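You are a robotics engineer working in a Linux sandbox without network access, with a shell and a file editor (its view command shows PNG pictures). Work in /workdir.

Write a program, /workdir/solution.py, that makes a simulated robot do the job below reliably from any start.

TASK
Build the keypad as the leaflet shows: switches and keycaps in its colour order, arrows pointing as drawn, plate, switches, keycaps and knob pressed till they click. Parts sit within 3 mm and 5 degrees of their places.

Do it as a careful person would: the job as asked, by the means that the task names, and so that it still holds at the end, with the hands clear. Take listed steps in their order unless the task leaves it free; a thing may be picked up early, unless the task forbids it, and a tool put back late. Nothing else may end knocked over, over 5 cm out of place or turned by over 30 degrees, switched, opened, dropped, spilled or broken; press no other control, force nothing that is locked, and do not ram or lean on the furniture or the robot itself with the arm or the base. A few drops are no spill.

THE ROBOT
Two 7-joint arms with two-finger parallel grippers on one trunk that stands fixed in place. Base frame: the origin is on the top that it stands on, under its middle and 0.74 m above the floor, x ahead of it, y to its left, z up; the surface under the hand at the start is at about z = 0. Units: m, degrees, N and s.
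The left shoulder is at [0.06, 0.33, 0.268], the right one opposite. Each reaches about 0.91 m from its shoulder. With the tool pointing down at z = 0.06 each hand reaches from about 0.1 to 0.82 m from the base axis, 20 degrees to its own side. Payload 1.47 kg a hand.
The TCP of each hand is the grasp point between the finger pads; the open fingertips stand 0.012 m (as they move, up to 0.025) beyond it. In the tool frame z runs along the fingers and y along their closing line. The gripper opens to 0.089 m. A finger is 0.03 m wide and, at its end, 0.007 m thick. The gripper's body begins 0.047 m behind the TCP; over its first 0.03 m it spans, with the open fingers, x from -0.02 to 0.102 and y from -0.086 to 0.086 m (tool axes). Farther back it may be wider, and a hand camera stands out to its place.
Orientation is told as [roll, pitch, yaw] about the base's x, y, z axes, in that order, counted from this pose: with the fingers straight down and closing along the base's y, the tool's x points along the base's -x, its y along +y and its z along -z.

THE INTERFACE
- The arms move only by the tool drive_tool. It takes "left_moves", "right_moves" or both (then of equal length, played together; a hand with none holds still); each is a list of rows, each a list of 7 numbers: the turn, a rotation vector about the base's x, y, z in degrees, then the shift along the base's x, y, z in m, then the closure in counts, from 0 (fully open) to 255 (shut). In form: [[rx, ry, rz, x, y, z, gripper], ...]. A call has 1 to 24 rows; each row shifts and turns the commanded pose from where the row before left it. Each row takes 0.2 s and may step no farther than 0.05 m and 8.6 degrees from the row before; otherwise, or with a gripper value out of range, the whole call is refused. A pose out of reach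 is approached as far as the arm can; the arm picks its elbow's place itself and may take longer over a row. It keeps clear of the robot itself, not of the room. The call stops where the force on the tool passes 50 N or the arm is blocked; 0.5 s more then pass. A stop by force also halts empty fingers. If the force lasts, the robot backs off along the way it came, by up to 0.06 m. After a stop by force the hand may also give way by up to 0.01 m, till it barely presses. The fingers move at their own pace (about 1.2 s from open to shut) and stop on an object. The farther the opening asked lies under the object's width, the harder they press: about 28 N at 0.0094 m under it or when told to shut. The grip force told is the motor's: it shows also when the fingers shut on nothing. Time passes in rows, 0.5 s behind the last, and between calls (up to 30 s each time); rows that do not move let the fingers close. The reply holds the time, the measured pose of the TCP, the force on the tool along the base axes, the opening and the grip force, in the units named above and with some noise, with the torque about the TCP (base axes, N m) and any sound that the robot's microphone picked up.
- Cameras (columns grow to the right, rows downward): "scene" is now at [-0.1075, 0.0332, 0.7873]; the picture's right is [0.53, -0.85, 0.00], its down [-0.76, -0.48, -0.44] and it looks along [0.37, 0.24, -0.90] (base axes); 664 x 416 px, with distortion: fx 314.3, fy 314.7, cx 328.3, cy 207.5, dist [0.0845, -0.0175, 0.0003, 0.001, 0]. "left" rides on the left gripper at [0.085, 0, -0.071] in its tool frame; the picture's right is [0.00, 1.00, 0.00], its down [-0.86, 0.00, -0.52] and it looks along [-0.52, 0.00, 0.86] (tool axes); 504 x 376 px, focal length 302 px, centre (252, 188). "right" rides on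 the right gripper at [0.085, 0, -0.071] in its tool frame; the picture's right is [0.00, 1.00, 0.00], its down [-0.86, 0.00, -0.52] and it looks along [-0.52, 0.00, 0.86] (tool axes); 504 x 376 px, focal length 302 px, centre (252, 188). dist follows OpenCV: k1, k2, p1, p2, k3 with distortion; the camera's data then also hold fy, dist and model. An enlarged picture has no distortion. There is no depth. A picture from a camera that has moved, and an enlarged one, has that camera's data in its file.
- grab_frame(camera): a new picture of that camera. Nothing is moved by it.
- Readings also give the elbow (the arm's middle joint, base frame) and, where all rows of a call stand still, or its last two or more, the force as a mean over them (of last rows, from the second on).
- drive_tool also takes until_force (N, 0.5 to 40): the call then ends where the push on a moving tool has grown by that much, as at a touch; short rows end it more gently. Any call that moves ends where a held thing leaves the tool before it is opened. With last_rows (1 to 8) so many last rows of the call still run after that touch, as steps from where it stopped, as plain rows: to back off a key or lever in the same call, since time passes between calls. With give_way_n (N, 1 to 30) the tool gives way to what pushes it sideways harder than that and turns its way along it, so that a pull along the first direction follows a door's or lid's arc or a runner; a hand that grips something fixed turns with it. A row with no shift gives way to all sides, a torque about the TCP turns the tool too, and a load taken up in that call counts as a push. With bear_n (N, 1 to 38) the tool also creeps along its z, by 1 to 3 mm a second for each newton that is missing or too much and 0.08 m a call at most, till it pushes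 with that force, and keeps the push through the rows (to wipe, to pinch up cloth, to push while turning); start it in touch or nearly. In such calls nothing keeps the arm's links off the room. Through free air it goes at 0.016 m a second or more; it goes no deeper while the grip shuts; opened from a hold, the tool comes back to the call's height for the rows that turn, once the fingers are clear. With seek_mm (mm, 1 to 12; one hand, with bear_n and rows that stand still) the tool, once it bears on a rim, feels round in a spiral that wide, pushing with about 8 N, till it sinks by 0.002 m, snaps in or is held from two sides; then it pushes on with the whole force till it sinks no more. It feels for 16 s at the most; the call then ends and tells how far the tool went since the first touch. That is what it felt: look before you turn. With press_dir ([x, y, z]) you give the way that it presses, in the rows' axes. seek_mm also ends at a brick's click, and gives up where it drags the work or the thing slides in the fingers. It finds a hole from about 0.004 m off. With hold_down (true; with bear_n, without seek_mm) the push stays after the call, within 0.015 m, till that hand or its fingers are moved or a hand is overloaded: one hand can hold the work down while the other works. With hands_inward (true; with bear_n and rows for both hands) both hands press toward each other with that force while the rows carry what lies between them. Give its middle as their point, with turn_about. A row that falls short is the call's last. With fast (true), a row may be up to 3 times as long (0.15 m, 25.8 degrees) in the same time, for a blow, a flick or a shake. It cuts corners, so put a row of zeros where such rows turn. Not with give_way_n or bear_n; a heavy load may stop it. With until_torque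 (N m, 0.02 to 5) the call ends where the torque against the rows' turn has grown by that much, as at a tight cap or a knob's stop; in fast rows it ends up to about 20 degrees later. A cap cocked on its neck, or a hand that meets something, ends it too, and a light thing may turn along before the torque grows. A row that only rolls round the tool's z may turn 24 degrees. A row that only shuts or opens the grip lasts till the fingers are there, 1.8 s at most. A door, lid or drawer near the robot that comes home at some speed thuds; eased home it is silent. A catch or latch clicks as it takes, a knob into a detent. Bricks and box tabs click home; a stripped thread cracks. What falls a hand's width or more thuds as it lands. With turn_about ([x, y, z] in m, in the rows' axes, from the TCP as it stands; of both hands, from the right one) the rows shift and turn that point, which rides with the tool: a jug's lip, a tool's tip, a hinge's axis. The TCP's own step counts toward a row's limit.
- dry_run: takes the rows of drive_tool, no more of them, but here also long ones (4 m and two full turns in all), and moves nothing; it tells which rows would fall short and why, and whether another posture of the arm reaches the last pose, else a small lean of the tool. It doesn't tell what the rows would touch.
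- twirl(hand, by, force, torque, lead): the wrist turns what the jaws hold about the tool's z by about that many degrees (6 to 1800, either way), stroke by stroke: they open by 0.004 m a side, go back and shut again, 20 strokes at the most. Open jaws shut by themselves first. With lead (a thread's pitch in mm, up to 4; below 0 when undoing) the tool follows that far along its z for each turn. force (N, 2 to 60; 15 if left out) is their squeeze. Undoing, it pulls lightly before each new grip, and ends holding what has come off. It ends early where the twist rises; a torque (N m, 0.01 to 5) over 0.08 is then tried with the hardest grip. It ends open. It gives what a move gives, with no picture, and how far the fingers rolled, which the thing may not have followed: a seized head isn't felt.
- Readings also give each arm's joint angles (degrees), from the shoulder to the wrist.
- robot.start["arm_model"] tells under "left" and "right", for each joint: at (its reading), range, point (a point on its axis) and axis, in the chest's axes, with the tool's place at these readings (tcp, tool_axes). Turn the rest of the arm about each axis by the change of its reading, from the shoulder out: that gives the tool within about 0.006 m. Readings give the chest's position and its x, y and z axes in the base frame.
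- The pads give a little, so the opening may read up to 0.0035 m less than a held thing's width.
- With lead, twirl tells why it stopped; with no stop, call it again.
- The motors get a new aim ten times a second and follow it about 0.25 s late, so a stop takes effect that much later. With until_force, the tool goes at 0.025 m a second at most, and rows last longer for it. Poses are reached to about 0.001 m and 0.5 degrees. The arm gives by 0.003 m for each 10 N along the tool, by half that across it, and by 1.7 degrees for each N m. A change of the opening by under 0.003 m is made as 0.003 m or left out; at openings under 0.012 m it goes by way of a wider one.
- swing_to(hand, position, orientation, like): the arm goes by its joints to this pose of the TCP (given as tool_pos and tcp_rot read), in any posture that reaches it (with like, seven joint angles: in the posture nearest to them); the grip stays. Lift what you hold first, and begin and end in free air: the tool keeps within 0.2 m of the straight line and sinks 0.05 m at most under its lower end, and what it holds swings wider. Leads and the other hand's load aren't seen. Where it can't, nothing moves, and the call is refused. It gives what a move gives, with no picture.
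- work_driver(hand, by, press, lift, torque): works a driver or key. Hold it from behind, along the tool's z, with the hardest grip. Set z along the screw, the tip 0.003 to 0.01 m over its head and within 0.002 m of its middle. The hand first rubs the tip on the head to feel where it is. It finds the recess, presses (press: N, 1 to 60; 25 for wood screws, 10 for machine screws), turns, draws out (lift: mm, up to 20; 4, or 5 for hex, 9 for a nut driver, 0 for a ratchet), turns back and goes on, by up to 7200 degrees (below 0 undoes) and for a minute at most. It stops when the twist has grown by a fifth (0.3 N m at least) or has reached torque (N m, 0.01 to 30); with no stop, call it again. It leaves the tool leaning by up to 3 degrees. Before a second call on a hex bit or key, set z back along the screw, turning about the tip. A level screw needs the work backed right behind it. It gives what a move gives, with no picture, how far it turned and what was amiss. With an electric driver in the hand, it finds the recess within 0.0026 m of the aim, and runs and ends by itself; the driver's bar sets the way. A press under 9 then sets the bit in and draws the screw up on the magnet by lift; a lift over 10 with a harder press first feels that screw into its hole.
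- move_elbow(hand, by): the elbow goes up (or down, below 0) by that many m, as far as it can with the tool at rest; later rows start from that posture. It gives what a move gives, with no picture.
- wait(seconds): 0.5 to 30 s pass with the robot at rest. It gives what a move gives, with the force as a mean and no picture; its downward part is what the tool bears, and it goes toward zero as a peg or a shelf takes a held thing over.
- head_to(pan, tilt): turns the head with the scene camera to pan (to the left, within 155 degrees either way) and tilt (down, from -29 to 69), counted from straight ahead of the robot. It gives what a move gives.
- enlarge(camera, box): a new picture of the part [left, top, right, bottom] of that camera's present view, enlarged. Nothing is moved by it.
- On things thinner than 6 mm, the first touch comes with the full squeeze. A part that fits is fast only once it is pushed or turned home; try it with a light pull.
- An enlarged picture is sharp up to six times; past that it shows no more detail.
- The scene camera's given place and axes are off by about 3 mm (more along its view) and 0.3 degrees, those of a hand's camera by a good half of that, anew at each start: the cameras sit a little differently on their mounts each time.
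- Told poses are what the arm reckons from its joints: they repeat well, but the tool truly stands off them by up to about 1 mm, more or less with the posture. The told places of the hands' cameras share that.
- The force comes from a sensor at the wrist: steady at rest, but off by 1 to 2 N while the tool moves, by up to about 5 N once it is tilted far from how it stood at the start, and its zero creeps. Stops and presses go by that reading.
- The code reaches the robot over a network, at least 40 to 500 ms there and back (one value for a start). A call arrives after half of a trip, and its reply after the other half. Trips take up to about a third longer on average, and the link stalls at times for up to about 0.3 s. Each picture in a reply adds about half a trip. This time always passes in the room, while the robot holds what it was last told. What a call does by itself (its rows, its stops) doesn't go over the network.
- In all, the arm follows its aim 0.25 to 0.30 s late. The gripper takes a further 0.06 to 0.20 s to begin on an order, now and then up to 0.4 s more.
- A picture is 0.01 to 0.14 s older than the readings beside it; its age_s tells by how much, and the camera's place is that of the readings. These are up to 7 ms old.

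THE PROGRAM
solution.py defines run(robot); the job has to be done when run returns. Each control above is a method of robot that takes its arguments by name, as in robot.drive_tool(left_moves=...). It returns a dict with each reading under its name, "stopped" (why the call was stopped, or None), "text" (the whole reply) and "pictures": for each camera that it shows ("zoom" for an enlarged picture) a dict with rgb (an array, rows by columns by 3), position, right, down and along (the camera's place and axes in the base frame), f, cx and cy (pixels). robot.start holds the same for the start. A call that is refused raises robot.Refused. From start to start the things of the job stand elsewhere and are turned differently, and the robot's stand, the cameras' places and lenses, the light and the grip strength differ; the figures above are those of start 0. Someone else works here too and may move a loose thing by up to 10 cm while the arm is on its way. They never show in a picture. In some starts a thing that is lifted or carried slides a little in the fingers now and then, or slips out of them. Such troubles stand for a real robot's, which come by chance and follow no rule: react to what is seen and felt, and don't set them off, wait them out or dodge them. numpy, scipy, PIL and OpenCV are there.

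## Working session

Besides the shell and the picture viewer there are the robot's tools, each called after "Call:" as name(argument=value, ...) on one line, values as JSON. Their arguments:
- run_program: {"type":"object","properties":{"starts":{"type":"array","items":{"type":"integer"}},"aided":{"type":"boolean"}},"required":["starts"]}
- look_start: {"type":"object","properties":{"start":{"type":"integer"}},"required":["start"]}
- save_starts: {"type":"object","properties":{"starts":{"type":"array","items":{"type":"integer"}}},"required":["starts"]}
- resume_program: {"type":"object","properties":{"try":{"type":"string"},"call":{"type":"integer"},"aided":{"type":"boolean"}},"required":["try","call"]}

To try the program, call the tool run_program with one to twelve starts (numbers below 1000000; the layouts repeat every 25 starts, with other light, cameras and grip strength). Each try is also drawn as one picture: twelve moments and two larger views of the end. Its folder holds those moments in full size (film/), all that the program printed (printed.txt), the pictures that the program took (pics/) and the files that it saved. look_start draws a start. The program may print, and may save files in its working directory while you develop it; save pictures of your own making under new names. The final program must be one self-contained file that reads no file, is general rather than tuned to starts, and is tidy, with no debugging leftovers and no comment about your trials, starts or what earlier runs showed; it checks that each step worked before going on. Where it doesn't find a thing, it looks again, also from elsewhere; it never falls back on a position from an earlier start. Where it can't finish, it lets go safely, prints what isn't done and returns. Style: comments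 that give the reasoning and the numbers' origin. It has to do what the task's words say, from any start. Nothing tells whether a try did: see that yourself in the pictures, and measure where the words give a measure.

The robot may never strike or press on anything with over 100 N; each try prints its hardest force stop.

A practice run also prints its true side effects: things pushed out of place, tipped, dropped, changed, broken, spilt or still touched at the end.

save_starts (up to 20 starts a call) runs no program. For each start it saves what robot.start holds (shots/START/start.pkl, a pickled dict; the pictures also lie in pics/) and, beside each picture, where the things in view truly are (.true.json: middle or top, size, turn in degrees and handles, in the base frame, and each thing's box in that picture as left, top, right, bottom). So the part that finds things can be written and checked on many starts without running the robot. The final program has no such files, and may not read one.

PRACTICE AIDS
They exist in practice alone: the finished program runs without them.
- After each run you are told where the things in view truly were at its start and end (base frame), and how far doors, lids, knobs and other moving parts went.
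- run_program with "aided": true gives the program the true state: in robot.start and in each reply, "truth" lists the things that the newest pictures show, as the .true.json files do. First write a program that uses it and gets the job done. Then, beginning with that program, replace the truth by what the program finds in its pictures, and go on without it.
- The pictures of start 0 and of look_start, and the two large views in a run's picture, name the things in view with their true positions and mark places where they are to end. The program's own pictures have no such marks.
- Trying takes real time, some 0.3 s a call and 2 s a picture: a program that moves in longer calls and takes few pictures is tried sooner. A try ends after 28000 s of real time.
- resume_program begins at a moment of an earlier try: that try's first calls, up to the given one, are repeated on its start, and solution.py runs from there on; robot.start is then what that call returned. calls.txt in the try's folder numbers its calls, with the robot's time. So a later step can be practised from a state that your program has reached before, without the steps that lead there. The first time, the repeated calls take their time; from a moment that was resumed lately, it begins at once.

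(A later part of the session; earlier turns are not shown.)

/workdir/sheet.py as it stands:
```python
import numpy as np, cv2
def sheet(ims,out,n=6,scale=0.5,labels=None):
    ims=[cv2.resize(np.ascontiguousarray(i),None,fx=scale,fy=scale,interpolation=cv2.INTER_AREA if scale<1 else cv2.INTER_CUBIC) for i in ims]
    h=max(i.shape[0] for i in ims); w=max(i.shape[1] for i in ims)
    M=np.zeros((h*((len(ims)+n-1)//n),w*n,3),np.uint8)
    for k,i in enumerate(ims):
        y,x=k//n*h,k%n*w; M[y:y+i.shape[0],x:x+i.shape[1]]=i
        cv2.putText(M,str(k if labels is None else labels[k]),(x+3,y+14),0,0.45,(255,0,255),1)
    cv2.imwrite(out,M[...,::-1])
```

View /workdir/v/a.png

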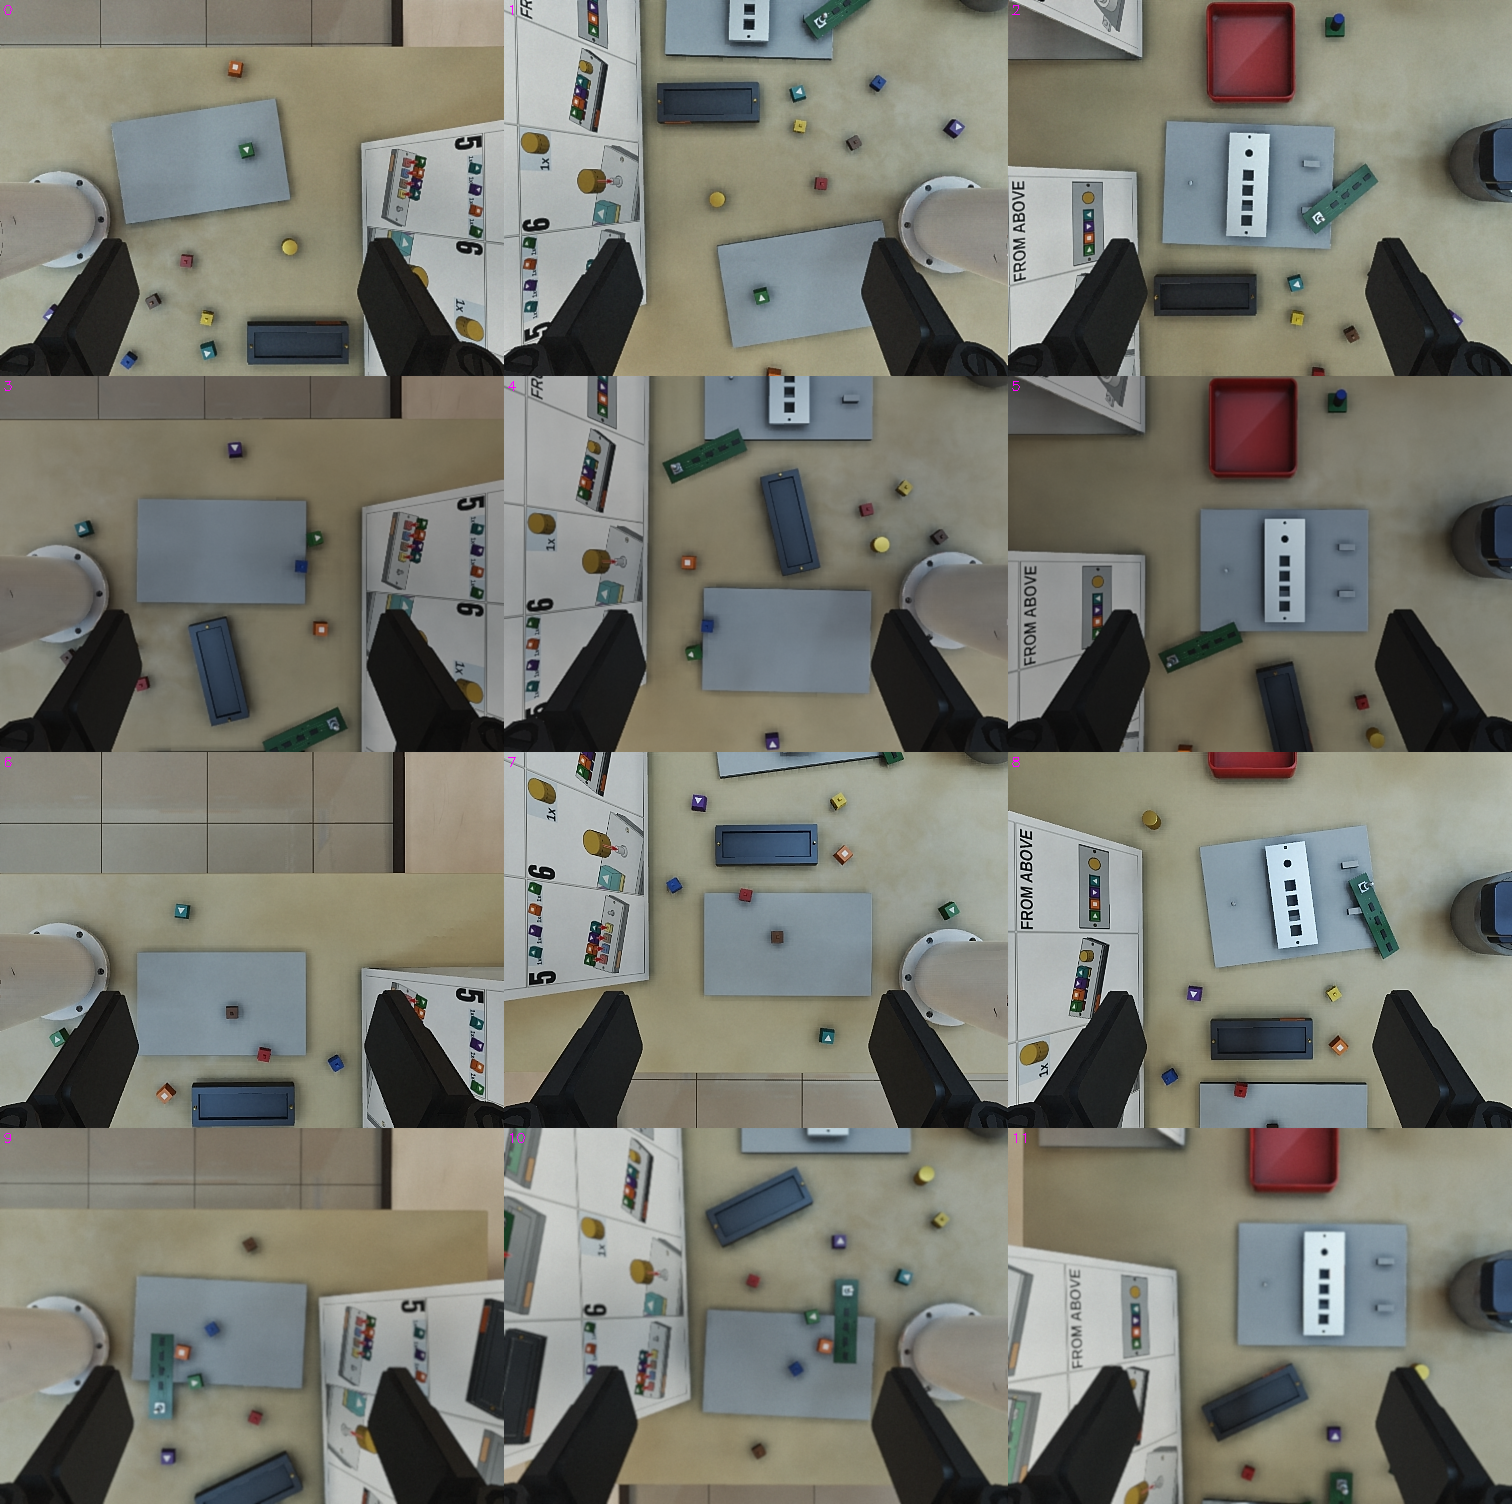

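```bash
cd /workdir && ls && cat src/a_head.py src/b_geom.py
```

```text
bd.pkl
cal1.py
cal2.py
cal3.py
cal4.py
cal5.py
cal6.py
dev.py
ex
fing.pkl
mont.py
pics
runs
sheet.py
shots
show.py
solution.py
src
start0
v
import math
import re

import cv2
import numpy as np
from scipy import ndimage
from scipy.spatial.transform import Rotation

MM = 0.001


# ---------------------------------------------------------------------------
# Rigid poses (4 x 4 matrices) and pictures
# ---------------------------------------------------------------------------

def pose(position=(0, 0, 0), rotation=None):
    T = np.eye(4)
    T[:3, 3] = position
    if rotation is not None:
        T[:3, :3] = rotation
    return T


def turn(vector):
    """Rotation matrix of a rotation vector in degrees."""
    return cv2.Rodrigues(np.radians(np.asarray(vector, float)))[0]


def flat(x, y, z, yaw):
    return pose((x, y, z), turn((0, 0, yaw)))


def inverse(T):
    return pose(-T[:3, :3].T @ T[:3, 3], T[:3, :3].T)


def apply(T, points):
    return np.asarray(points, float) @ T[:3, :3].T + T[:3, 3]


def yaw_of(T):
    return math.degrees(math.atan2(T[1, 0] - T[0, 1], T[0, 0] + T[1, 1]))


def tilt_of(T):
    """Angle between the z axis of T and the vertical, up or down."""
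    return math.degrees(math.acos(min(1.0, abs(T[2, 2]))))


def rotation_between(A, B):
    """Rotation vector (degrees, outer frame) that takes the axes of A to those of B."""
    return Rotation.from_matrix(B[:3, :3] @ A[:3, :3].T).as_rotvec(degrees=True)


def wrap(angle, period=360.0):
    return (angle + period / 2) % period - period / 2


def camera_pose(picture):
    axes = np.array([picture["right"], picture["down"], picture["along"]], float).T
    u, _, vt = np.linalg.svd(axes)
    return pose(picture["position"], u @ vt)


class View:
    """A picture without distortion and the pose of its camera."""

    def __init__(self, picture, camera=None):
        self.rgb = np.ascontiguousarray(picture["rgb"])
        self.T = camera_pose(picture) if camera is None else camera
        self.eye = self.T[:3, 3]
        self.f = float(picture["f"])
        # The principal point is told from the picture's corner, array indices count from a pixel's middle.
        self.centre = np.array([picture["cx"], picture["cy"]], float) - 0.5
        self.size = np.array(self.rgb.shape[1::-1])
        self.blockers = []
        self._smooth = {}

    def project(self, points):
        d = (np.asarray(points, float) - self.eye) @ self.T[:3, :3]
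        return d[..., :2] / np.maximum(d[..., 2:], 1e-4) * self.f + self.centre

    def rays(self, pixels):
        xy = (np.asarray(pixels, float) - self.centre) / self.f
        return np.concatenate([xy, np.ones_like(xy[..., :1])], -1) @ self.T[:3, :3].T

    def on_plane(self, pixels, z):
        d = self.rays(pixels)
        return self.eye + d * (z - self.eye[2]) / np.minimum(d[..., 2:], -1e-4)

    def scale(self, point):
        """Pixels per metre at a point."""
        return self.f / max(1e-3, (np.asarray(point) - self.eye) @ self.T[:3, 2])

    def inside(self, pixels, margin=0):
        return np.all((pixels >= margin) & (pixels <= self.size - 1 - margin), -1)

    def smooth(self, sigma):
        if sigma not in self._smooth:
            self._smooth[sigma] = cv2.GaussianBlur(self.rgb.astype(np.float32), (0, 0), sigma)
        return self._smooth[sigma]


# ---------------------------------------------------------------------------
# Shapes: convex solids that hide things, and edges that are looked for
# ---------------------------------------------------------------------------

def rect(width, depth, z, x=0.0, y=0.0):
    """Corners (anticlockwise, m) of a level rectangle given in mm."""
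    return np.array([[x + i * width / 2, y + j * depth / 2, z] for i, j in ((1, -1), (1, 1), (-1, 1), (-1, -1))]) * MM


def ring(diameter, z, x=0.0, y=0.0, sides=24):
    a = np.arange(sides) * 2 * np.pi / sides
    return np.stack([x + diameter / 2 * np.cos(a), y + diameter / 2 * np.sin(a), np.full(sides, z)], 1) * MM


class Solid:
    """The convex body between two like polygons."""

    def __init__(self, low, high):
        self.low, self.high = low, high
        self.corners = np.vstack([low, high])
        sides = np.cross(np.roll(low, -1, 0) - low, high - low)
        top = np.cross(high[1] - high[0], high[2] - high[1])
        normals = np.vstack([sides, top, -top])
        self.normals = normals / np.linalg.norm(normals, axis=1, keepdims=True)
        self.offsets = np.sum(self.normals * np.vstack([low, high[0], low[0]]), 1)

    def moved(self, T):
        return Solid(apply(T, self.low), apply(T, self.high))

    def hides(self, eye, points, margin=0.0):
        """Which points lie behind the solid, grown by margin, as seen from eye."""
        room = self.offsets + margin - self.normals @ eye
        speed = (points - eye) @ self.normals.T
        t = room / np.where(np.abs(speed) < 1e-12, 1e-12, speed)
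        enter = np.where(speed < 0, t, -np.inf).max(1)
        leave = np.where(speed >= 0, t, np.inf).min(1)
        return (enter < leave) & (enter < 1) & (leave > 0)


class Shape:
    """A part as solids and edges. An edge with a side is expected brighter (+1) or darker (-1) on its left."""

    def __init__(self):
        self.solids, self.rounds, self.edges = [], [], []

    def line(self, a, b, weight=1.0, side=0):
        self.edges.append(np.r_[a, b, weight, side])
        return self

    def loop(self, corners, weight=1.0, side=0):
        for a, b in zip(corners, np.roll(corners, -1, 0)):
            self.line(a, b, weight, side)
        return self

    def body(self, low, high, foot=1.0, top=1.0, upright=1.0):
        """Add a solid; the three weights tell how far its lower, upper and upright edges are trusted."""
        solid = Solid(low, high)
        self.solids.append(solid)
        if foot:
            self.loop(low, foot)
        if top:
            self.loop(high, top)
        if upright and len(low) > 8:
            self.rounds.append((solid, upright))
        elif upright:
            for a, b in zip(low, high):
                self.line(a, b, upright)
        return self

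    def add(self, other, T, weight=1.0):
        """Mount another shape at pose T; with weight 0 it only hides things."""
        self.solids += [s.moved(T) for s in other.solids]
        if weight:
            self.rounds += [(s.moved(T), w * weight) for s, w in other.rounds]
            self.edges += [np.r_[apply(T, e[:3]), apply(T, e[3:6]), e[6] * weight, e[7]] for e in other.edges]
        return self

    def corners(self):
        return np.vstack([s.corners for s in self.solids])

    def samples(self, eye, spacing):
        """Points on the edges that can be seen from eye, with their directions, weights and sides."""
        edges = list(self.edges)
        for solid, weight in self.rounds:
            front = solid.normals[:-2] @ eye > solid.offsets[:-2]
            edges += [np.r_[solid.low[i], solid.high[i], weight, 0] for i in np.flatnonzero(front != np.roll(front, 1))]
        edges = np.array(edges)
        along = edges[:, 3:6] - edges[:, :3]
        length = np.linalg.norm(along, axis=1)
        count = np.maximum(1, np.round(length / spacing)).astype(int)
        index = np.repeat(np.arange(len(edges)), count)
        share = (np.arange(len(index)) - np.repeat(np.cumsum(count) - count, count) + 0.5) / count[index]
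        points = edges[index, :3] + along[index] * share[:, None]
        seen = np.ones(len(points), bool)
        for solid in self.solids:
            seen &= ~solid.hides(eye, points, -0.02 * MM)
        index = index[seen]
        weight = edges[index, 6] * np.minimum(1, length[index] / count[index] / spacing)
        return points[seen], along[index] / length[index, None], weight, edges[index, 7]
```

```bash
cd /workdir && cat src/c_parts.py src/d_fit.py
```

```text
# ---------------------------------------------------------------------------
# The parts of the kit. Sizes are in mm as measured in close views; each part's
# origin is the middle of its underside, and x runs along the row to the knob.
# ---------------------------------------------------------------------------

KEY_X = (-45.0, -26.0, -7.0, 12.0)
KNOB_X = 40.0
PIN_X = 60.4
CASE_TOP = 14.0


def case_shape():
    shape = Shape().body(rect(131.7, 50, 0), rect(131.7, 50, 9.5), foot=0.5, top=0.3, upright=0.3)
    shape.body(rect(129.2, 50, 9.5), rect(129.2, 50, CASE_TOP), foot=0, upright=0.3)
    shape.loop(rect(113, 33.4, CASE_TOP))
    for x in (-PIN_X, PIN_X):
        shape.body(ring(4, CASE_TOP, x), ring(4, 18.5, x), top=0)
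        shape.body(ring(4, 18.5, x), ring(2, 20.5, x), foot=0)
    return shape


def board_shape():
    shape = Shape().body(rect(110, 30, 0), rect(110, 30, 1.6), foot=0.5, upright=0)
    for x in KEY_X:
        shape.body(rect(10.8, 5.7, 1.6, x), rect(10.8, 5.7, 3.5, x), upright=0)
    shape.body(rect(12, 12, 1.6, KNOB_X), rect(12, 12, 3.5, KNOB_X), foot=0, upright=0)
    shape.body(ring(9, 3.5, KNOB_X), ring(9, 10, KNOB_X))
    shape.body(ring(6, 10, KNOB_X), ring(6, 19, KNOB_X))
    return shape.body(ring(6, 19, KNOB_X), ring(2.7, 20.5, KNOB_X), foot=0)


def plate_shape():
    shape = Shape().body(rect(130, 50.1, 0), rect(130, 50.1, 5), foot=0.5)
    for x in KEY_X:
        shape.loop(rect(14.07, 14.07, 5, x), 1, -1)
    for x, diameter in ((KNOB_X, 10.2), (-PIN_X, 4.3), (PIN_X, 4.3)):
        shape.loop(ring(diameter, 5, x), 1, -1)
    return shape


def switch_shape():
    shape = Shape().body(rect(13.9, 13.9, 1.2), rect(13.9, 13.9, 5), top=0)
    shape.body(rect(15.6, 15.6, 5), rect(15.6, 15.6, 6), top=0)
    shape.body(rect(14.6, 14.6, 6), rect(13.9, 13.9, 11.6), foot=0)
    shape.body(rect(4.06, 4.06, 11.6), rect(4.06, 4.06, 14.2), top=0.3)
    return shape.body(rect(4.06, 4.06, 14.2), rect(2.65, 2.65, 15.2), foot=0)


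def cap_shape(arrow):
    """A keycap with a white arrow at that angle from its x axis, or with a white square if arrow is None."""
    shape = Shape().body(rect(17.8, 17.8, 0), rect(18, 18, 3.35), top=0.5)
    shape.body(rect(18, 18, 3.35), rect(14.66, 14.66, 10.88), foot=0)
    if arrow is None:
        return shape.loop(rect(6.4, 6.4, 11.16), 1, 1)
    triangle = np.array([[3.71, 0, 11.16], [-3.65, 4.28, 11.16], [-3.65, -4.28, 11.16]]) * MM
    return shape.loop(triangle @ turn((0, 0, arrow)).T, 1, 1)


def knob_shape():
    shape = Shape().body(ring(19.5, 0), ring(19.5, 14.5), top=0.5)
    return shape.body(ring(19.5, 14.5), ring(18.7, 15), foot=0, top=0.5, upright=0)


# ---------------------------------------------------------------------------
# Fitting a shape to the edges in a picture
# ---------------------------------------------------------------------------

def find_edges(view, shape, T, reach, spacing):
    """For points on the shape's visible edges: the nearest clear colour step across them, within reach pixels."""
    scale = view.scale(T[:3, 3])
    points, along, weight, side = shape.samples(apply(inverse(T), view.eye), spacing / scale)
    points, along = apply(T, points), along @ T[:3, :3].T
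    pixels = view.project(points)
    keep = view.inside(pixels, 3)
    for solid, margin in view.blockers:
        keep &= ~solid.hides(view.eye, points, margin)
    points, along, weight, side, pixels = points[keep], along[keep], weight[keep], side[keep], pixels[keep]
    if len(points) < 8:
        return None
    tangent = view.project(points + along * 1e-4) - pixels
    tangent /= np.linalg.norm(tangent, axis=1, keepdims=True) + 1e-12
    normal = np.stack([tangent[:, 1], -tangent[:, 0]], 1)
    # Profiles across the edge, averaged along it against the grain.
    across = np.arange(-reach - 2, reach + 3, dtype=np.float32)
    image = view.smooth(1.0 if reach <= 6 else 1.6)
    profile = 0
    for shift in (-0.3 * spacing, 0, 0.3 * spacing):
        grid = ((pixels + shift * tangent)[:, None] + across[None, :, None] * normal[:, None]).astype(np.float32)
        profile = profile + cv2.remap(image, grid, None, cv2.INTER_LINEAR, borderMode=cv2.BORDER_REPLICATE) / 3
    slope = (profile[:, 2:] - profile[:, :-2]) / 2
    # Relative to the square root of the brightness, so that edges within dark parts count as well.
    strength = np.linalg.norm(slope, axis=2)
    strength[side[:, None] * slope.sum(2) < 0] = 0
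    contrast = strength / np.sqrt(profile[:, 1:-1].mean(2) + 10)
    middle = strength[:, 1:-1]
    peak = (middle >= strength[:, :-2]) & (middle > strength[:, 2:])
    merit = peak * np.tanh(contrast[:, 1:-1] / 0.45) * np.exp(-0.5 * (across[2:-2] / (0.8 * reach)) ** 2)
    best = merit.argmax(1)
    row = np.arange(len(best))
    a, b, c = (strength[row, best + k] for k in range(3))
    offset = best - reach + 0.5 * (a - c) / np.minimum(a - 2 * b + c, -1e-6) * peak[row, best]
    trust = peak[row, best] * np.clip(contrast[row, best + 1] / 0.25 - 0.3, 0, 1)
    return points, pixels, normal, offset, weight, trust


def fit(view, shape, T, firm=None, reaches=(12, 8, 5, 3, 3), prior=None):
    """Move pose T till the shape's edges lie on the picture's.

    firm holds six tolerances (m along x, y, z, degrees about them) that tie the result to the prior
    (T itself if left out). Returns the pose and the share of the edges that were found in their places.
    """
    prior = T if prior is None else prior
    firm = np.array((1, 1, 1, 90, 90, 90) if firm is None else firm, float)
    firm[3:] = np.radians(firm[3:])
    for reach in reaches:
        found = find_edges(view, shape, T, reach, 7)
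        if found is None:
            return T, 0.0
        points, pixels, normal, offset, weight, trust = found
        d = (points - view.eye) @ view.T[:3, :3]
        gradient = np.c_[normal, -np.sum(normal * d[:, :2], 1) / d[:, 2]] * (view.f / d[:, 2:]) @ view.T[:3, :3].T
        J = np.c_[gradient, np.cross(points - T[:3, 3], gradient)]
        drift = np.r_[prior[:3, 3] - T[:3, 3], np.radians(rotation_between(T, prior))]
        step = np.zeros(6)
        for width in (reach, 0.6 * reach, 0.4 * reach, 0.3 * reach):
            # Neighbouring points share their errors, so each counts as if it were 1.5 pixels uncertain.
            w = weight * trust / (1 + ((offset - J @ step) / width) ** 2) ** 2 / 1.5 ** 2
            step = np.linalg.solve(J.T @ (J * w[:, None]) + np.diag(firm ** -2), J.T @ (w * offset) + drift / firm ** 2)
        T = pose(T[:3, 3] + step[:3], turn(np.degrees(step[3:])) @ T[:3, :3])
    hit = trust * np.exp(-0.5 * ((offset - J @ step) / 1.2) ** 2)
    return T, float(np.sum(weight * hit) / np.sum(weight))
```

```bash
cd /workdir && cat src/e_hand.py dev.py ex/s1.py
```

```text
# ---------------------------------------------------------------------------
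# One arm with its gripper and camera
# ---------------------------------------------------------------------------

DOWN = np.diag([-1.0, 1.0, -1.0])  # the tool's axes at roll = pitch = yaw = 0
FULL_OPENING = 0.0888
PICTURE = np.array([504, 376])
WRIST = pose((0, 0, -0.247))  # where the last joints meet, in the tool frame


def tool_pose(x, y, z, yaw, lean=0.0):
    """A tool that points down; a positive lean tips it about the closing line so that the camera's side rises."""
    return pose((x, y, z), turn((0, 0, yaw)) @ turn((0, lean, 0)) @ DOWN)


def raised(T, height):
    return pose((0, 0, height)) @ T


def tip_reach(opening):
    """How far the fingertips stand beyond the TCP: they swing on links 55 mm long, from 12 mm open to 24 mm shut."""
    return math.sqrt(0.055 ** 2 - (0.0355 - (FULL_OPENING - opening) / 2) ** 2) - 0.030


def finger_marks():
    """Edges of the fully open fingers in the tool frame (mm), with the side on which the brighter table lies."""
    shape = Shape()
    for hand in (1, -1):
        for a, b, side in (((-10, 44.4, 11), (10, 44.4, 11), 1), ((15, 52.14, -4), (15, 52.14, 7), -1),
                           ((14.95, 46.6, 11.2), (14.95, 50.6, 11.2), 1), ((-14.28, 44.4, -8), (-14.28, 44.4, 5), 1)):
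            shape.line(np.multiply(a, (MM, hand * MM, MM)), np.multiply(b, (MM, hand * MM, MM)), 1, side * hand)
    return shape


def row_between(A, B):
    return np.r_[rotation_between(A, B), B[:3, 3] - A[:3, 3]]


def stepped(T, row):
    return pose(T[:3, 3] + row[3:], turn(row[:3]) @ T[:3, :3])


class Hand:
    """T is the measured pose of the tool, aim the commanded one, which rows are counted from."""

    def __init__(self, robot, name):
        self.robot, self.name = robot, name
        self.base = np.array(robot.start["arm_model"][name]["point"][0][:2])
        self.counts = 0
        self.snaps = 0
        self.read(robot.start)
        self.aim = self.T
        picture = robot.start["pictures"][name]
        self.focal = float(picture["f"])
        self.mount = self.told_mount = inverse(self.T) @ camera_pose(picture)

    def read(self, reply):
        angles = reply[self.name + "_tcp_rot"]
        self.T = pose(reply[self.name + "_tool_pos"], Rotation.from_euler("xyz", angles, True).as_matrix() @ DOWN)
        self.opening = reply[self.name + "_opening"]
        self.joints = reply[self.name + "_joint angles"]
        self.force = np.array(reply[self.name + "_wrist_force"])
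        self.snaps += len(re.findall("snap|click", reply.get("heard") or ""))

    def drive(self, rows, loaded=False, **options):
        """Play rows and tell whether all were reached; loaded says that the arm is meant to be bent by a push."""
        for first in range(0, len(rows), 24):
            chunk = rows[first:first + 24]
            moves = [[*map(float, row), self.counts] for row in chunk]
            reply = self.robot.drive_tool(**{self.name + "_moves": moves}, **options)
            self.read(reply)
            if reply["stopped"] or any("out of reach" in key for key in reply):
                self.aim = self.T
                return False
            for row in chunk:
                self.aim = stepped(self.aim, row)
            if not loaded:
                # Each stop scatters by 0.3 mm about the aim, so the aim is known best as a running mean.
                error = row_between(self.aim, self.T)
                astray = np.linalg.norm(error[3:]) > 2 * MM or np.linalg.norm(error[:3]) > 1.5
                self.aim = self.T if astray else stepped(self.aim, 0.3 * error)
        return True

    def move(self, *poses, step=0.04, **options):
        """Go through poses on straight lines, in rows of at most step metres and 8 degrees."""
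        rows = []
        for A, B in zip((self.aim, *poses), poses):
            row = row_between(A, B)
            count = max(1, math.ceil(np.linalg.norm(row[:3]) / 8), math.ceil(np.linalg.norm(row[3:]) / step))
            rows += [row / count] * count
        return self.drive(rows, **options)

    def lower(self, T, force):
        """Go slowly to T; True if something was touched on the way."""
        return not self.move(T, step=2.5 * MM, until_force=force)

    def rise(self, height):
        return self.move(raised(self.aim, height), step=0.02)

    def set_opening(self, opening):
        self.counts = round(255 * (1 - opening / FULL_OPENING))

    def grip(self, opening):
        self.set_opening(opening)
        self.drive([np.zeros(6)])

    def can_follow(self, poses):
        """Ask the robot whether the arm gets through these poses without meeting a joint's end or itself."""
        if len(poses) > 24:
            poses = [poses[round(i)] for i in np.linspace(0, len(poses) - 3, 22)] + poses[-2:]
        moves = [[*map(float, row_between(A, B)), self.counts] for A, B in zip((self.aim, *poses), poses)]
        try:
            reply = self.robot.dry_run(**{self.name + "_moves": moves})
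        except self.robot.Refused:
            return False
        return not any("would fall short" in key for key in reply)

    def polar(self, T):
        """Radius, bearing and height of tool poses about the arm's own axis, and the tool's yaw less that bearing."""
        x, y = T[..., 0, 3] - self.base[0], T[..., 1, 3] - self.base[1]
        bearing = np.degrees(np.arctan2(y, x))
        yaw = np.degrees(np.arctan2(-T[..., 1, 0] - T[..., 0, 1], T[..., 1, 1] - T[..., 0, 0]))
        return np.stack([np.hypot(x, y), bearing, T[..., 2, 3], (yaw - bearing) % 360], -1)

    def arc(self, A, B):
        """Poses from A to B round the arm's own axis, so that the last joint never passes its end."""
        ends = self.polar(np.array([A, B]))
        tilts = [rotation_between(pose(rotation=DOWN), flat(0, 0, 0, -e[1] - e[3]) @ T) for e, T in zip(ends, (A, B))]
        radius, bearing, height, twist = ends[1] - ends[0]
        length = np.linalg.norm([radius, math.radians(bearing) * ends[:, 0].max(), height])
        angle = np.linalg.norm([bearing + twist, *(tilts[1] - tilts[0])])
        count = math.ceil(max(length / 0.03, angle / 7.5, abs(twist) / 12, 1e-3))
        poses = []
        for share in np.arange(1, count + 1) / count:
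            radius, bearing, height, twist = ends[0] + share * (ends[1] - ends[0])
            place = flat(*self.base, height, bearing) @ flat(radius, 0, 0, twist)
            poses.append(place @ pose(rotation=turn(tilts[0] + share * (tilts[1] - tilts[0])) @ DOWN))
        return poses

    def upright_elbow(self):
        """The elbow drifts sideways over many moves and uses up the last joint's range; put it back on top."""
        if abs(self.joints[2]) < 15:
            return
        _, bearing, _, twist = self.polar(self.T @ WRIST)
        like = [-bearing, self.joints[1], 0, self.joints[3], 0, self.joints[5], twist - 180]
        angles = Rotation.from_matrix(self.T[:3, :3] @ DOWN).as_euler("xyz", True)
        try:
            self.read(self.robot.swing_to(hand=self.name, position=self.T[:3, 3].tolist(), orientation=angles.tolist(),
                                          like=[float(angle) for angle in like]))
        except self.robot.Refused:
            return
        self.aim = self.T

    def fingers(self, T, opening):
        """The fingers as solids with a margin, for telling what they hide."""
        tip, gap = tip_reach(opening) / MM + 0.5, opening / MM / 2
        solids = []
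        for side in (1, -1):
            solids.append(Solid(rect(30, 13, tip - 45, 0, side * (gap + 6.5)), rect(30, 8, tip, 0, side * (gap + 4))))
            solids.append(Solid(rect(24, 40, tip - 75, 0, side * (gap + 23)), rect(24, 16, tip - 28, 0, side * (gap + 11))))
        return [(solid.moved(T), 0.3 * MM) for solid in solids]

    def picture(self, box=None):
        if box is None:
            picture = self.robot.grab_frame(camera=self.name)["pictures"][self.name]
        else:
            picture = self.robot.enlarge(camera=self.name, box=[round(float(v)) for v in box])["pictures"]["zoom"]
        # The picture tells the pose to more places than the readings do.
        self.T = camera_pose(picture) @ inverse(self.told_mount)
        view = View(picture, self.T @ self.mount)
        view.blockers = self.fingers(self.T, self.opening)
        return view

    def pixels(self, T, points):
        """Where points would lie in the plain picture with the tool at T."""
        d = apply(inverse(T @ self.mount), points)
        return d[..., :2] / np.maximum(d[..., 2:], 1e-3) * self.focal + PICTURE / 2

    def look(self, points, margin=1.3):
        """A picture enlarged round the points, by six times at most."""
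        pixels = np.clip(self.pixels(self.T, points), 0, PICTURE)
        low, high = pixels.min(0), pixels.max(0)
        half = PICTURE / 2 * np.clip(np.max((high - low) / PICTURE) * margin, 1 / 6, 1)
        middle = np.clip((low + high) / 2, half, PICTURE - half)
        return self.picture((*(middle - half), *(middle + half)))

    def calibrate(self):
        """Find how the camera sits on its mount from the open fingers; returns how well they were seen."""
        view = self.picture((72, 110, 432, 376))
        view.blockers = []
        seen, quality = fit(view, finger_marks(), self.T, (0.004, 0.004, 0.004, 0.02, 0.02, 0.02), (14, 10, 6, 4, 3))
        self.mount = inverse(seen) @ self.T @ self.mount
        return quality
import glob,pickle,json
import numpy as np
exec(''.join(open(f).read() for f in sorted(glob.glob('/workdir/src/[a-y]*.py'))),globals())
from sheet import sheet
def overlay(view,shape,T,up=1,col=(255,0,0),im=None):
    if im is None: im=cv2.resize(view.rgb,None,fx=up,fy=up,interpolation=cv2.INTER_CUBIC)
    p,_,w,_=shape.samples(apply(inverse(T),view.eye),4/view.scale(T[:3,3])/up)
    p=apply(T,p); k=np.ones(len(p),bool)
    for s,m in view.blockers: k&=~s.hides(view.eye,p,m)
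    for u,v in (view.project(p[k])+.5)*up-.5:
        if 0<=u<im.shape[1]-1 and 0<=v<im.shape[0]-1: im[int(round(v)),int(round(u))]=col
    return im
def gam(im,g=0.6): return (255*(im/255.)**g).astype(np.uint8)
def desc(T): return f"p={np.round(T[:3,3]*1000,2)} yaw={yaw_of(T):.2f} tilt={tilt_of(T):.2f}"
def loadpic(path):
    from PIL import Image
    p=json.load(open(path.replace('.png','.json'))); p['rgb']=np.array(Image.open(path).convert('RGB')); return p
import pickle
def run(robot):
    log=open('log.txt','w'); out=dict(start={k:v for k,v in robot.start.items() if k!='pictures'},views=[])
    L=Hand(robot,'left'); R=Hand(robot,'right')
    R.move(*R.arc(R.aim,raised(R.aim,.04))); R.move(*R.arc(R.aim,tool_pose(.3,-.5,.34,R.polar(R.T)[3]-35)))
    L.rise(.04); done=set()
    for x,y,yaw in ((.31,.37,-90),(.31,.28,90),(.30,.03,90)):
        T=tool_pose(0,0,0,yaw,31); T=pose(np.array([x,y,.40])-(T@L.mount)[:3,3])@T
        ok=L.move(*L.arc(L.aim,T)); print(ok,L.joints,file=log); L.upright_elbow(); print(L.joints,np.round(row_between(T,L.T),4),file=log)
        q=L.calibrate(); print(q,np.round(L.mount[:3,3]/MM,2),file=log)
        r=robot.grab_frame(camera='left'); p=r['pictures']['left']; L.T=camera_pose(p)@inverse(L.told_mount)
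        d=dict(pic=p,T=L.T,mount=L.mount,truth=r['truth'],zooms=[]); out['views'].append(d)
        v=View(p,L.T@L.mount)
        for t in r['truth']:
            if any(k in t['name'] for k in('key','knob','plate','lens')) and 'holder' not in t['name']:
                c=np.array(t['centre']); px=v.project(c)
                if v.inside(px,15) and px[1]<225 and (t['name'] not in done or np.random.rand()<.3):
                    done.add(t['name'])
                    s=np.array(t['size']).max()/2+.004; pts=c+np.array([[s,s,0],[-s,-s,0],[s,-s,0],[-s,s,0]]); z=L.look(pts,1.1)
                    d['zooms'].append((t,dict(rgb=z.rgb,f=z.f,cx=z.centre[0]+.5,cy=z.centre[1]+.5),z.T))
    pickle.dump(out,open('survey.pkl','wb'))
```

```bash
cd /workdir && python3 -c "
import pickle
d=pickle.load(open('runs/021_start8/survey.pkl','rb'))
for t in d['views'][0]['truth']: print(t)
print(d['start'].keys())
print({k:(v if k!='rgb' else v.shape) for k,v in d['views'][0]['pic'].items()})
"; cat sheet.py mont.py; ls v | head -50
```

```text
{'name': 'keypad case', 'centre': [0.359, 0.181, 0.01], 'size': [0.132, 0.05, 0.021], 'yaw': -159.0, 'tilt': 0, 'foot_top_z': [0.0, 0.021]}
{'name': 'keypad board', 'centre': [0.238, 0.153, 0.01], 'size': [0.11, 0.03, 0.02], 'yaw': -67.0, 'tilt': 0, 'foot_top_z': [0.0, 0.021]}
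{'name': 'switch plate', 'centre': [0.328, 0.018, 0.017], 'size': [0.13, 0.05, 0.005], 'yaw': -87.0, 'tilt': 0, 'foot_top_z': [0.014, 0.019]}
{'name': 'red key switch', 'centre': [0.185, -0.02, 0.008], 'size': [0.016, 0.016, 0.015], 'yaw': 98.0, 'tilt': 0, 'foot_top_z': [0.0, 0.015]}
{'name': 'blue key switch', 'centre': [0.337, 0.437, 0.014], 'size': [0.016, 0.016, 0.015], 'yaw': -159.0, 'tilt': 0, 'foot_top_z': [0.006, 0.021]}
{'name': 'brown key switch', 'centre': [0.28, 0.385, 0.014], 'size': [0.016, 0.016, 0.015], 'yaw': 89.0, 'tilt': 0, 'foot_top_z': [0.006, 0.021]}
{'name': 'yellow key switch', 'centre': [0.185, 0.428, 0.01], 'size': [0.016, 0.016, 0.015], 'yaw': -94.0, 'tilt': 29, 'foot_top_z': [-0.001, 0.02]}
{'name': 'green keycap', 'centre': [0.122, 0.256, 0.006], 'size': [0.018, 0.018, 0.011], 'yaw': -96.0, 'tilt': 0, 'foot_top_z': [0.0, 0.011]}
{'name': 'orange keycap', 'centre': [0.412, 0.304, 0.01], 'size': [0.018, 0.018, 0.011], 'yaw': 21.0, 'tilt': 22, 'foot_top_z': [0.0, 0.019]}
{'name': 'purple keycap', 'centre': [0.2, 0.241, 0.006], 'size': [0.018, 0.018, 0.011], 'yaw': -95.0, 'tilt': 0, 'foot_top_z': [0.0, 0.011]}
{'name': 'teal keycap', 'centre': [0.404, 0.375, 0.012], 'size': [0.018, 0.018, 0.011], 'yaw': -106.0, 'tilt': 0, 'foot_top_z': [0.006, 0.017]}
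{'name': 'volume knob', 'centre': [0.172, 0.06, 0.008], 'size': [0.02, 0.02, 0.015], 'yaw': -92.0, 'tilt': 0, 'foot_top_z': [0.0, 0.015]}
{'name': 'switch holder', 'centre': [0.301, 0.375, 0.003], 'size': [0.135, 0.22, 0.006], 'yaw': -93.0, 'tilt': 0, 'foot_top_z': [0.0, 0.006]}
{'name': 'clear dome', 'centre': [0.395, -0.503, 0.026], 'size': [0.051, 0.051, 0.04], 'yaw': -90.0, 'tilt': 0, 'foot_top_z': [0.006, 0.046]}
{'name': 'camera parts holder', 'centre': [0.33, -0.545, 0.003], 'size': [0.15, 0.22, 0.006], 'yaw': -90.0, 'tilt': 0, 'foot_top_z': [0.0, 0.006]}
{'name': 'leaflet', 'centre': [0.567, 0.134, 0.133], 'size': [0.42, 0.193, 0.265], 'yaw': -90.0, 'tilt': 0, 'foot_top_z': [0.0, 0.265]}
dict_keys(['stopped', 'text', 't', 'left_tool_pos', 'left_tcp_rot', 'left_wrist_force', 'left_moment', 'left_opening', 'left_gripper_force', 'left_joint angles', 'left_elbow', 'right_tool_pos', 'right_tcp_rot', 'right_wrist_force', 'right_moment', 'right_opening', 'right_gripper_force', 'right_joint angles', 'right_elbow', 'chest position', 'chest axes', 'head pan, tilt', 'truth', 'arm_model'])
{'position': array([0.3087, 0.3692, 0.4002]), 'right': array([ 1.0e+00, -9.0e-04,  4.9e-03]), 'down': array([-8.0e-04, -1.0e+00, -7.2e-03]), 'along': array([ 0.0049,  0.0072, -1.    ]), 'f': 301.6, 'cx': 252.0, 'cy': 188.0, 'age_s': 0.099, 'rgb': (376, 504, 3)}
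import numpy as np, cv2
def sheet(ims,out,n=6,scale=0.5,labels=None):
    ims=[cv2.resize(np.ascontiguousarray(i),None,fx=scale,fy=scale,interpolation=cv2.INTER_AREA if scale<1 else cv2.INTER_CUBIC) for i in ims]
    h=max(i.shape[0] for i in ims); w=max(i.shape[1] for i in ims)
    M=np.zeros((h*((len(ims)+n-1)//n),w*n,3),np.uint8)
    for k,i in enumerate(ims):
        y,x=k//n*h,k%n*w; M[y:y+i.shape[0],x:x+i.shape[1]]=i
        cv2.putText(M,str(k if labels is None else labels[k]),(x+3,y+14),0,0.45,(255,0,255),1)
    cv2.imwrite(out,M[...,::-1])
import sys
from PIL import Image
out=sys.argv[1]; n=int(sys.argv[2]); fs=sys.argv[3:]
ims=[Image.open(f).convert('RGB') for f in fs]
w=max(i.width for i in ims); h=max(i.height for i in ims)
M=Image.new('RGB',(w*n,h*((len(ims)+n-1)//n)))
for k,i in enumerate(ims): M.paste(i,((k%n)*w,(k//n)*h))
M.save(out)
a.png
b.png
m.png
```

View /workdir/start0/pics/000_scene.png

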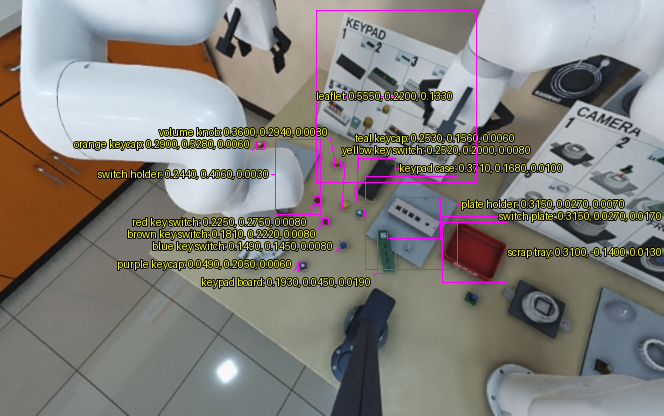

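```bash
cd /workdir && cat > t1.py <<'E'
from dev import *
import sys
ims=[]
for s in map(int,sys.argv[1:]):
    d=pickle.load(open(f'runs/021_start{s}/survey.pkl','rb'))
    ims+=[v['pic']['rgb'] for v in d['views']]
sheet(ims,'v/a.png',3,1.0)
E
python3 t1.py 8 9 10
```

```text
(no output)
```

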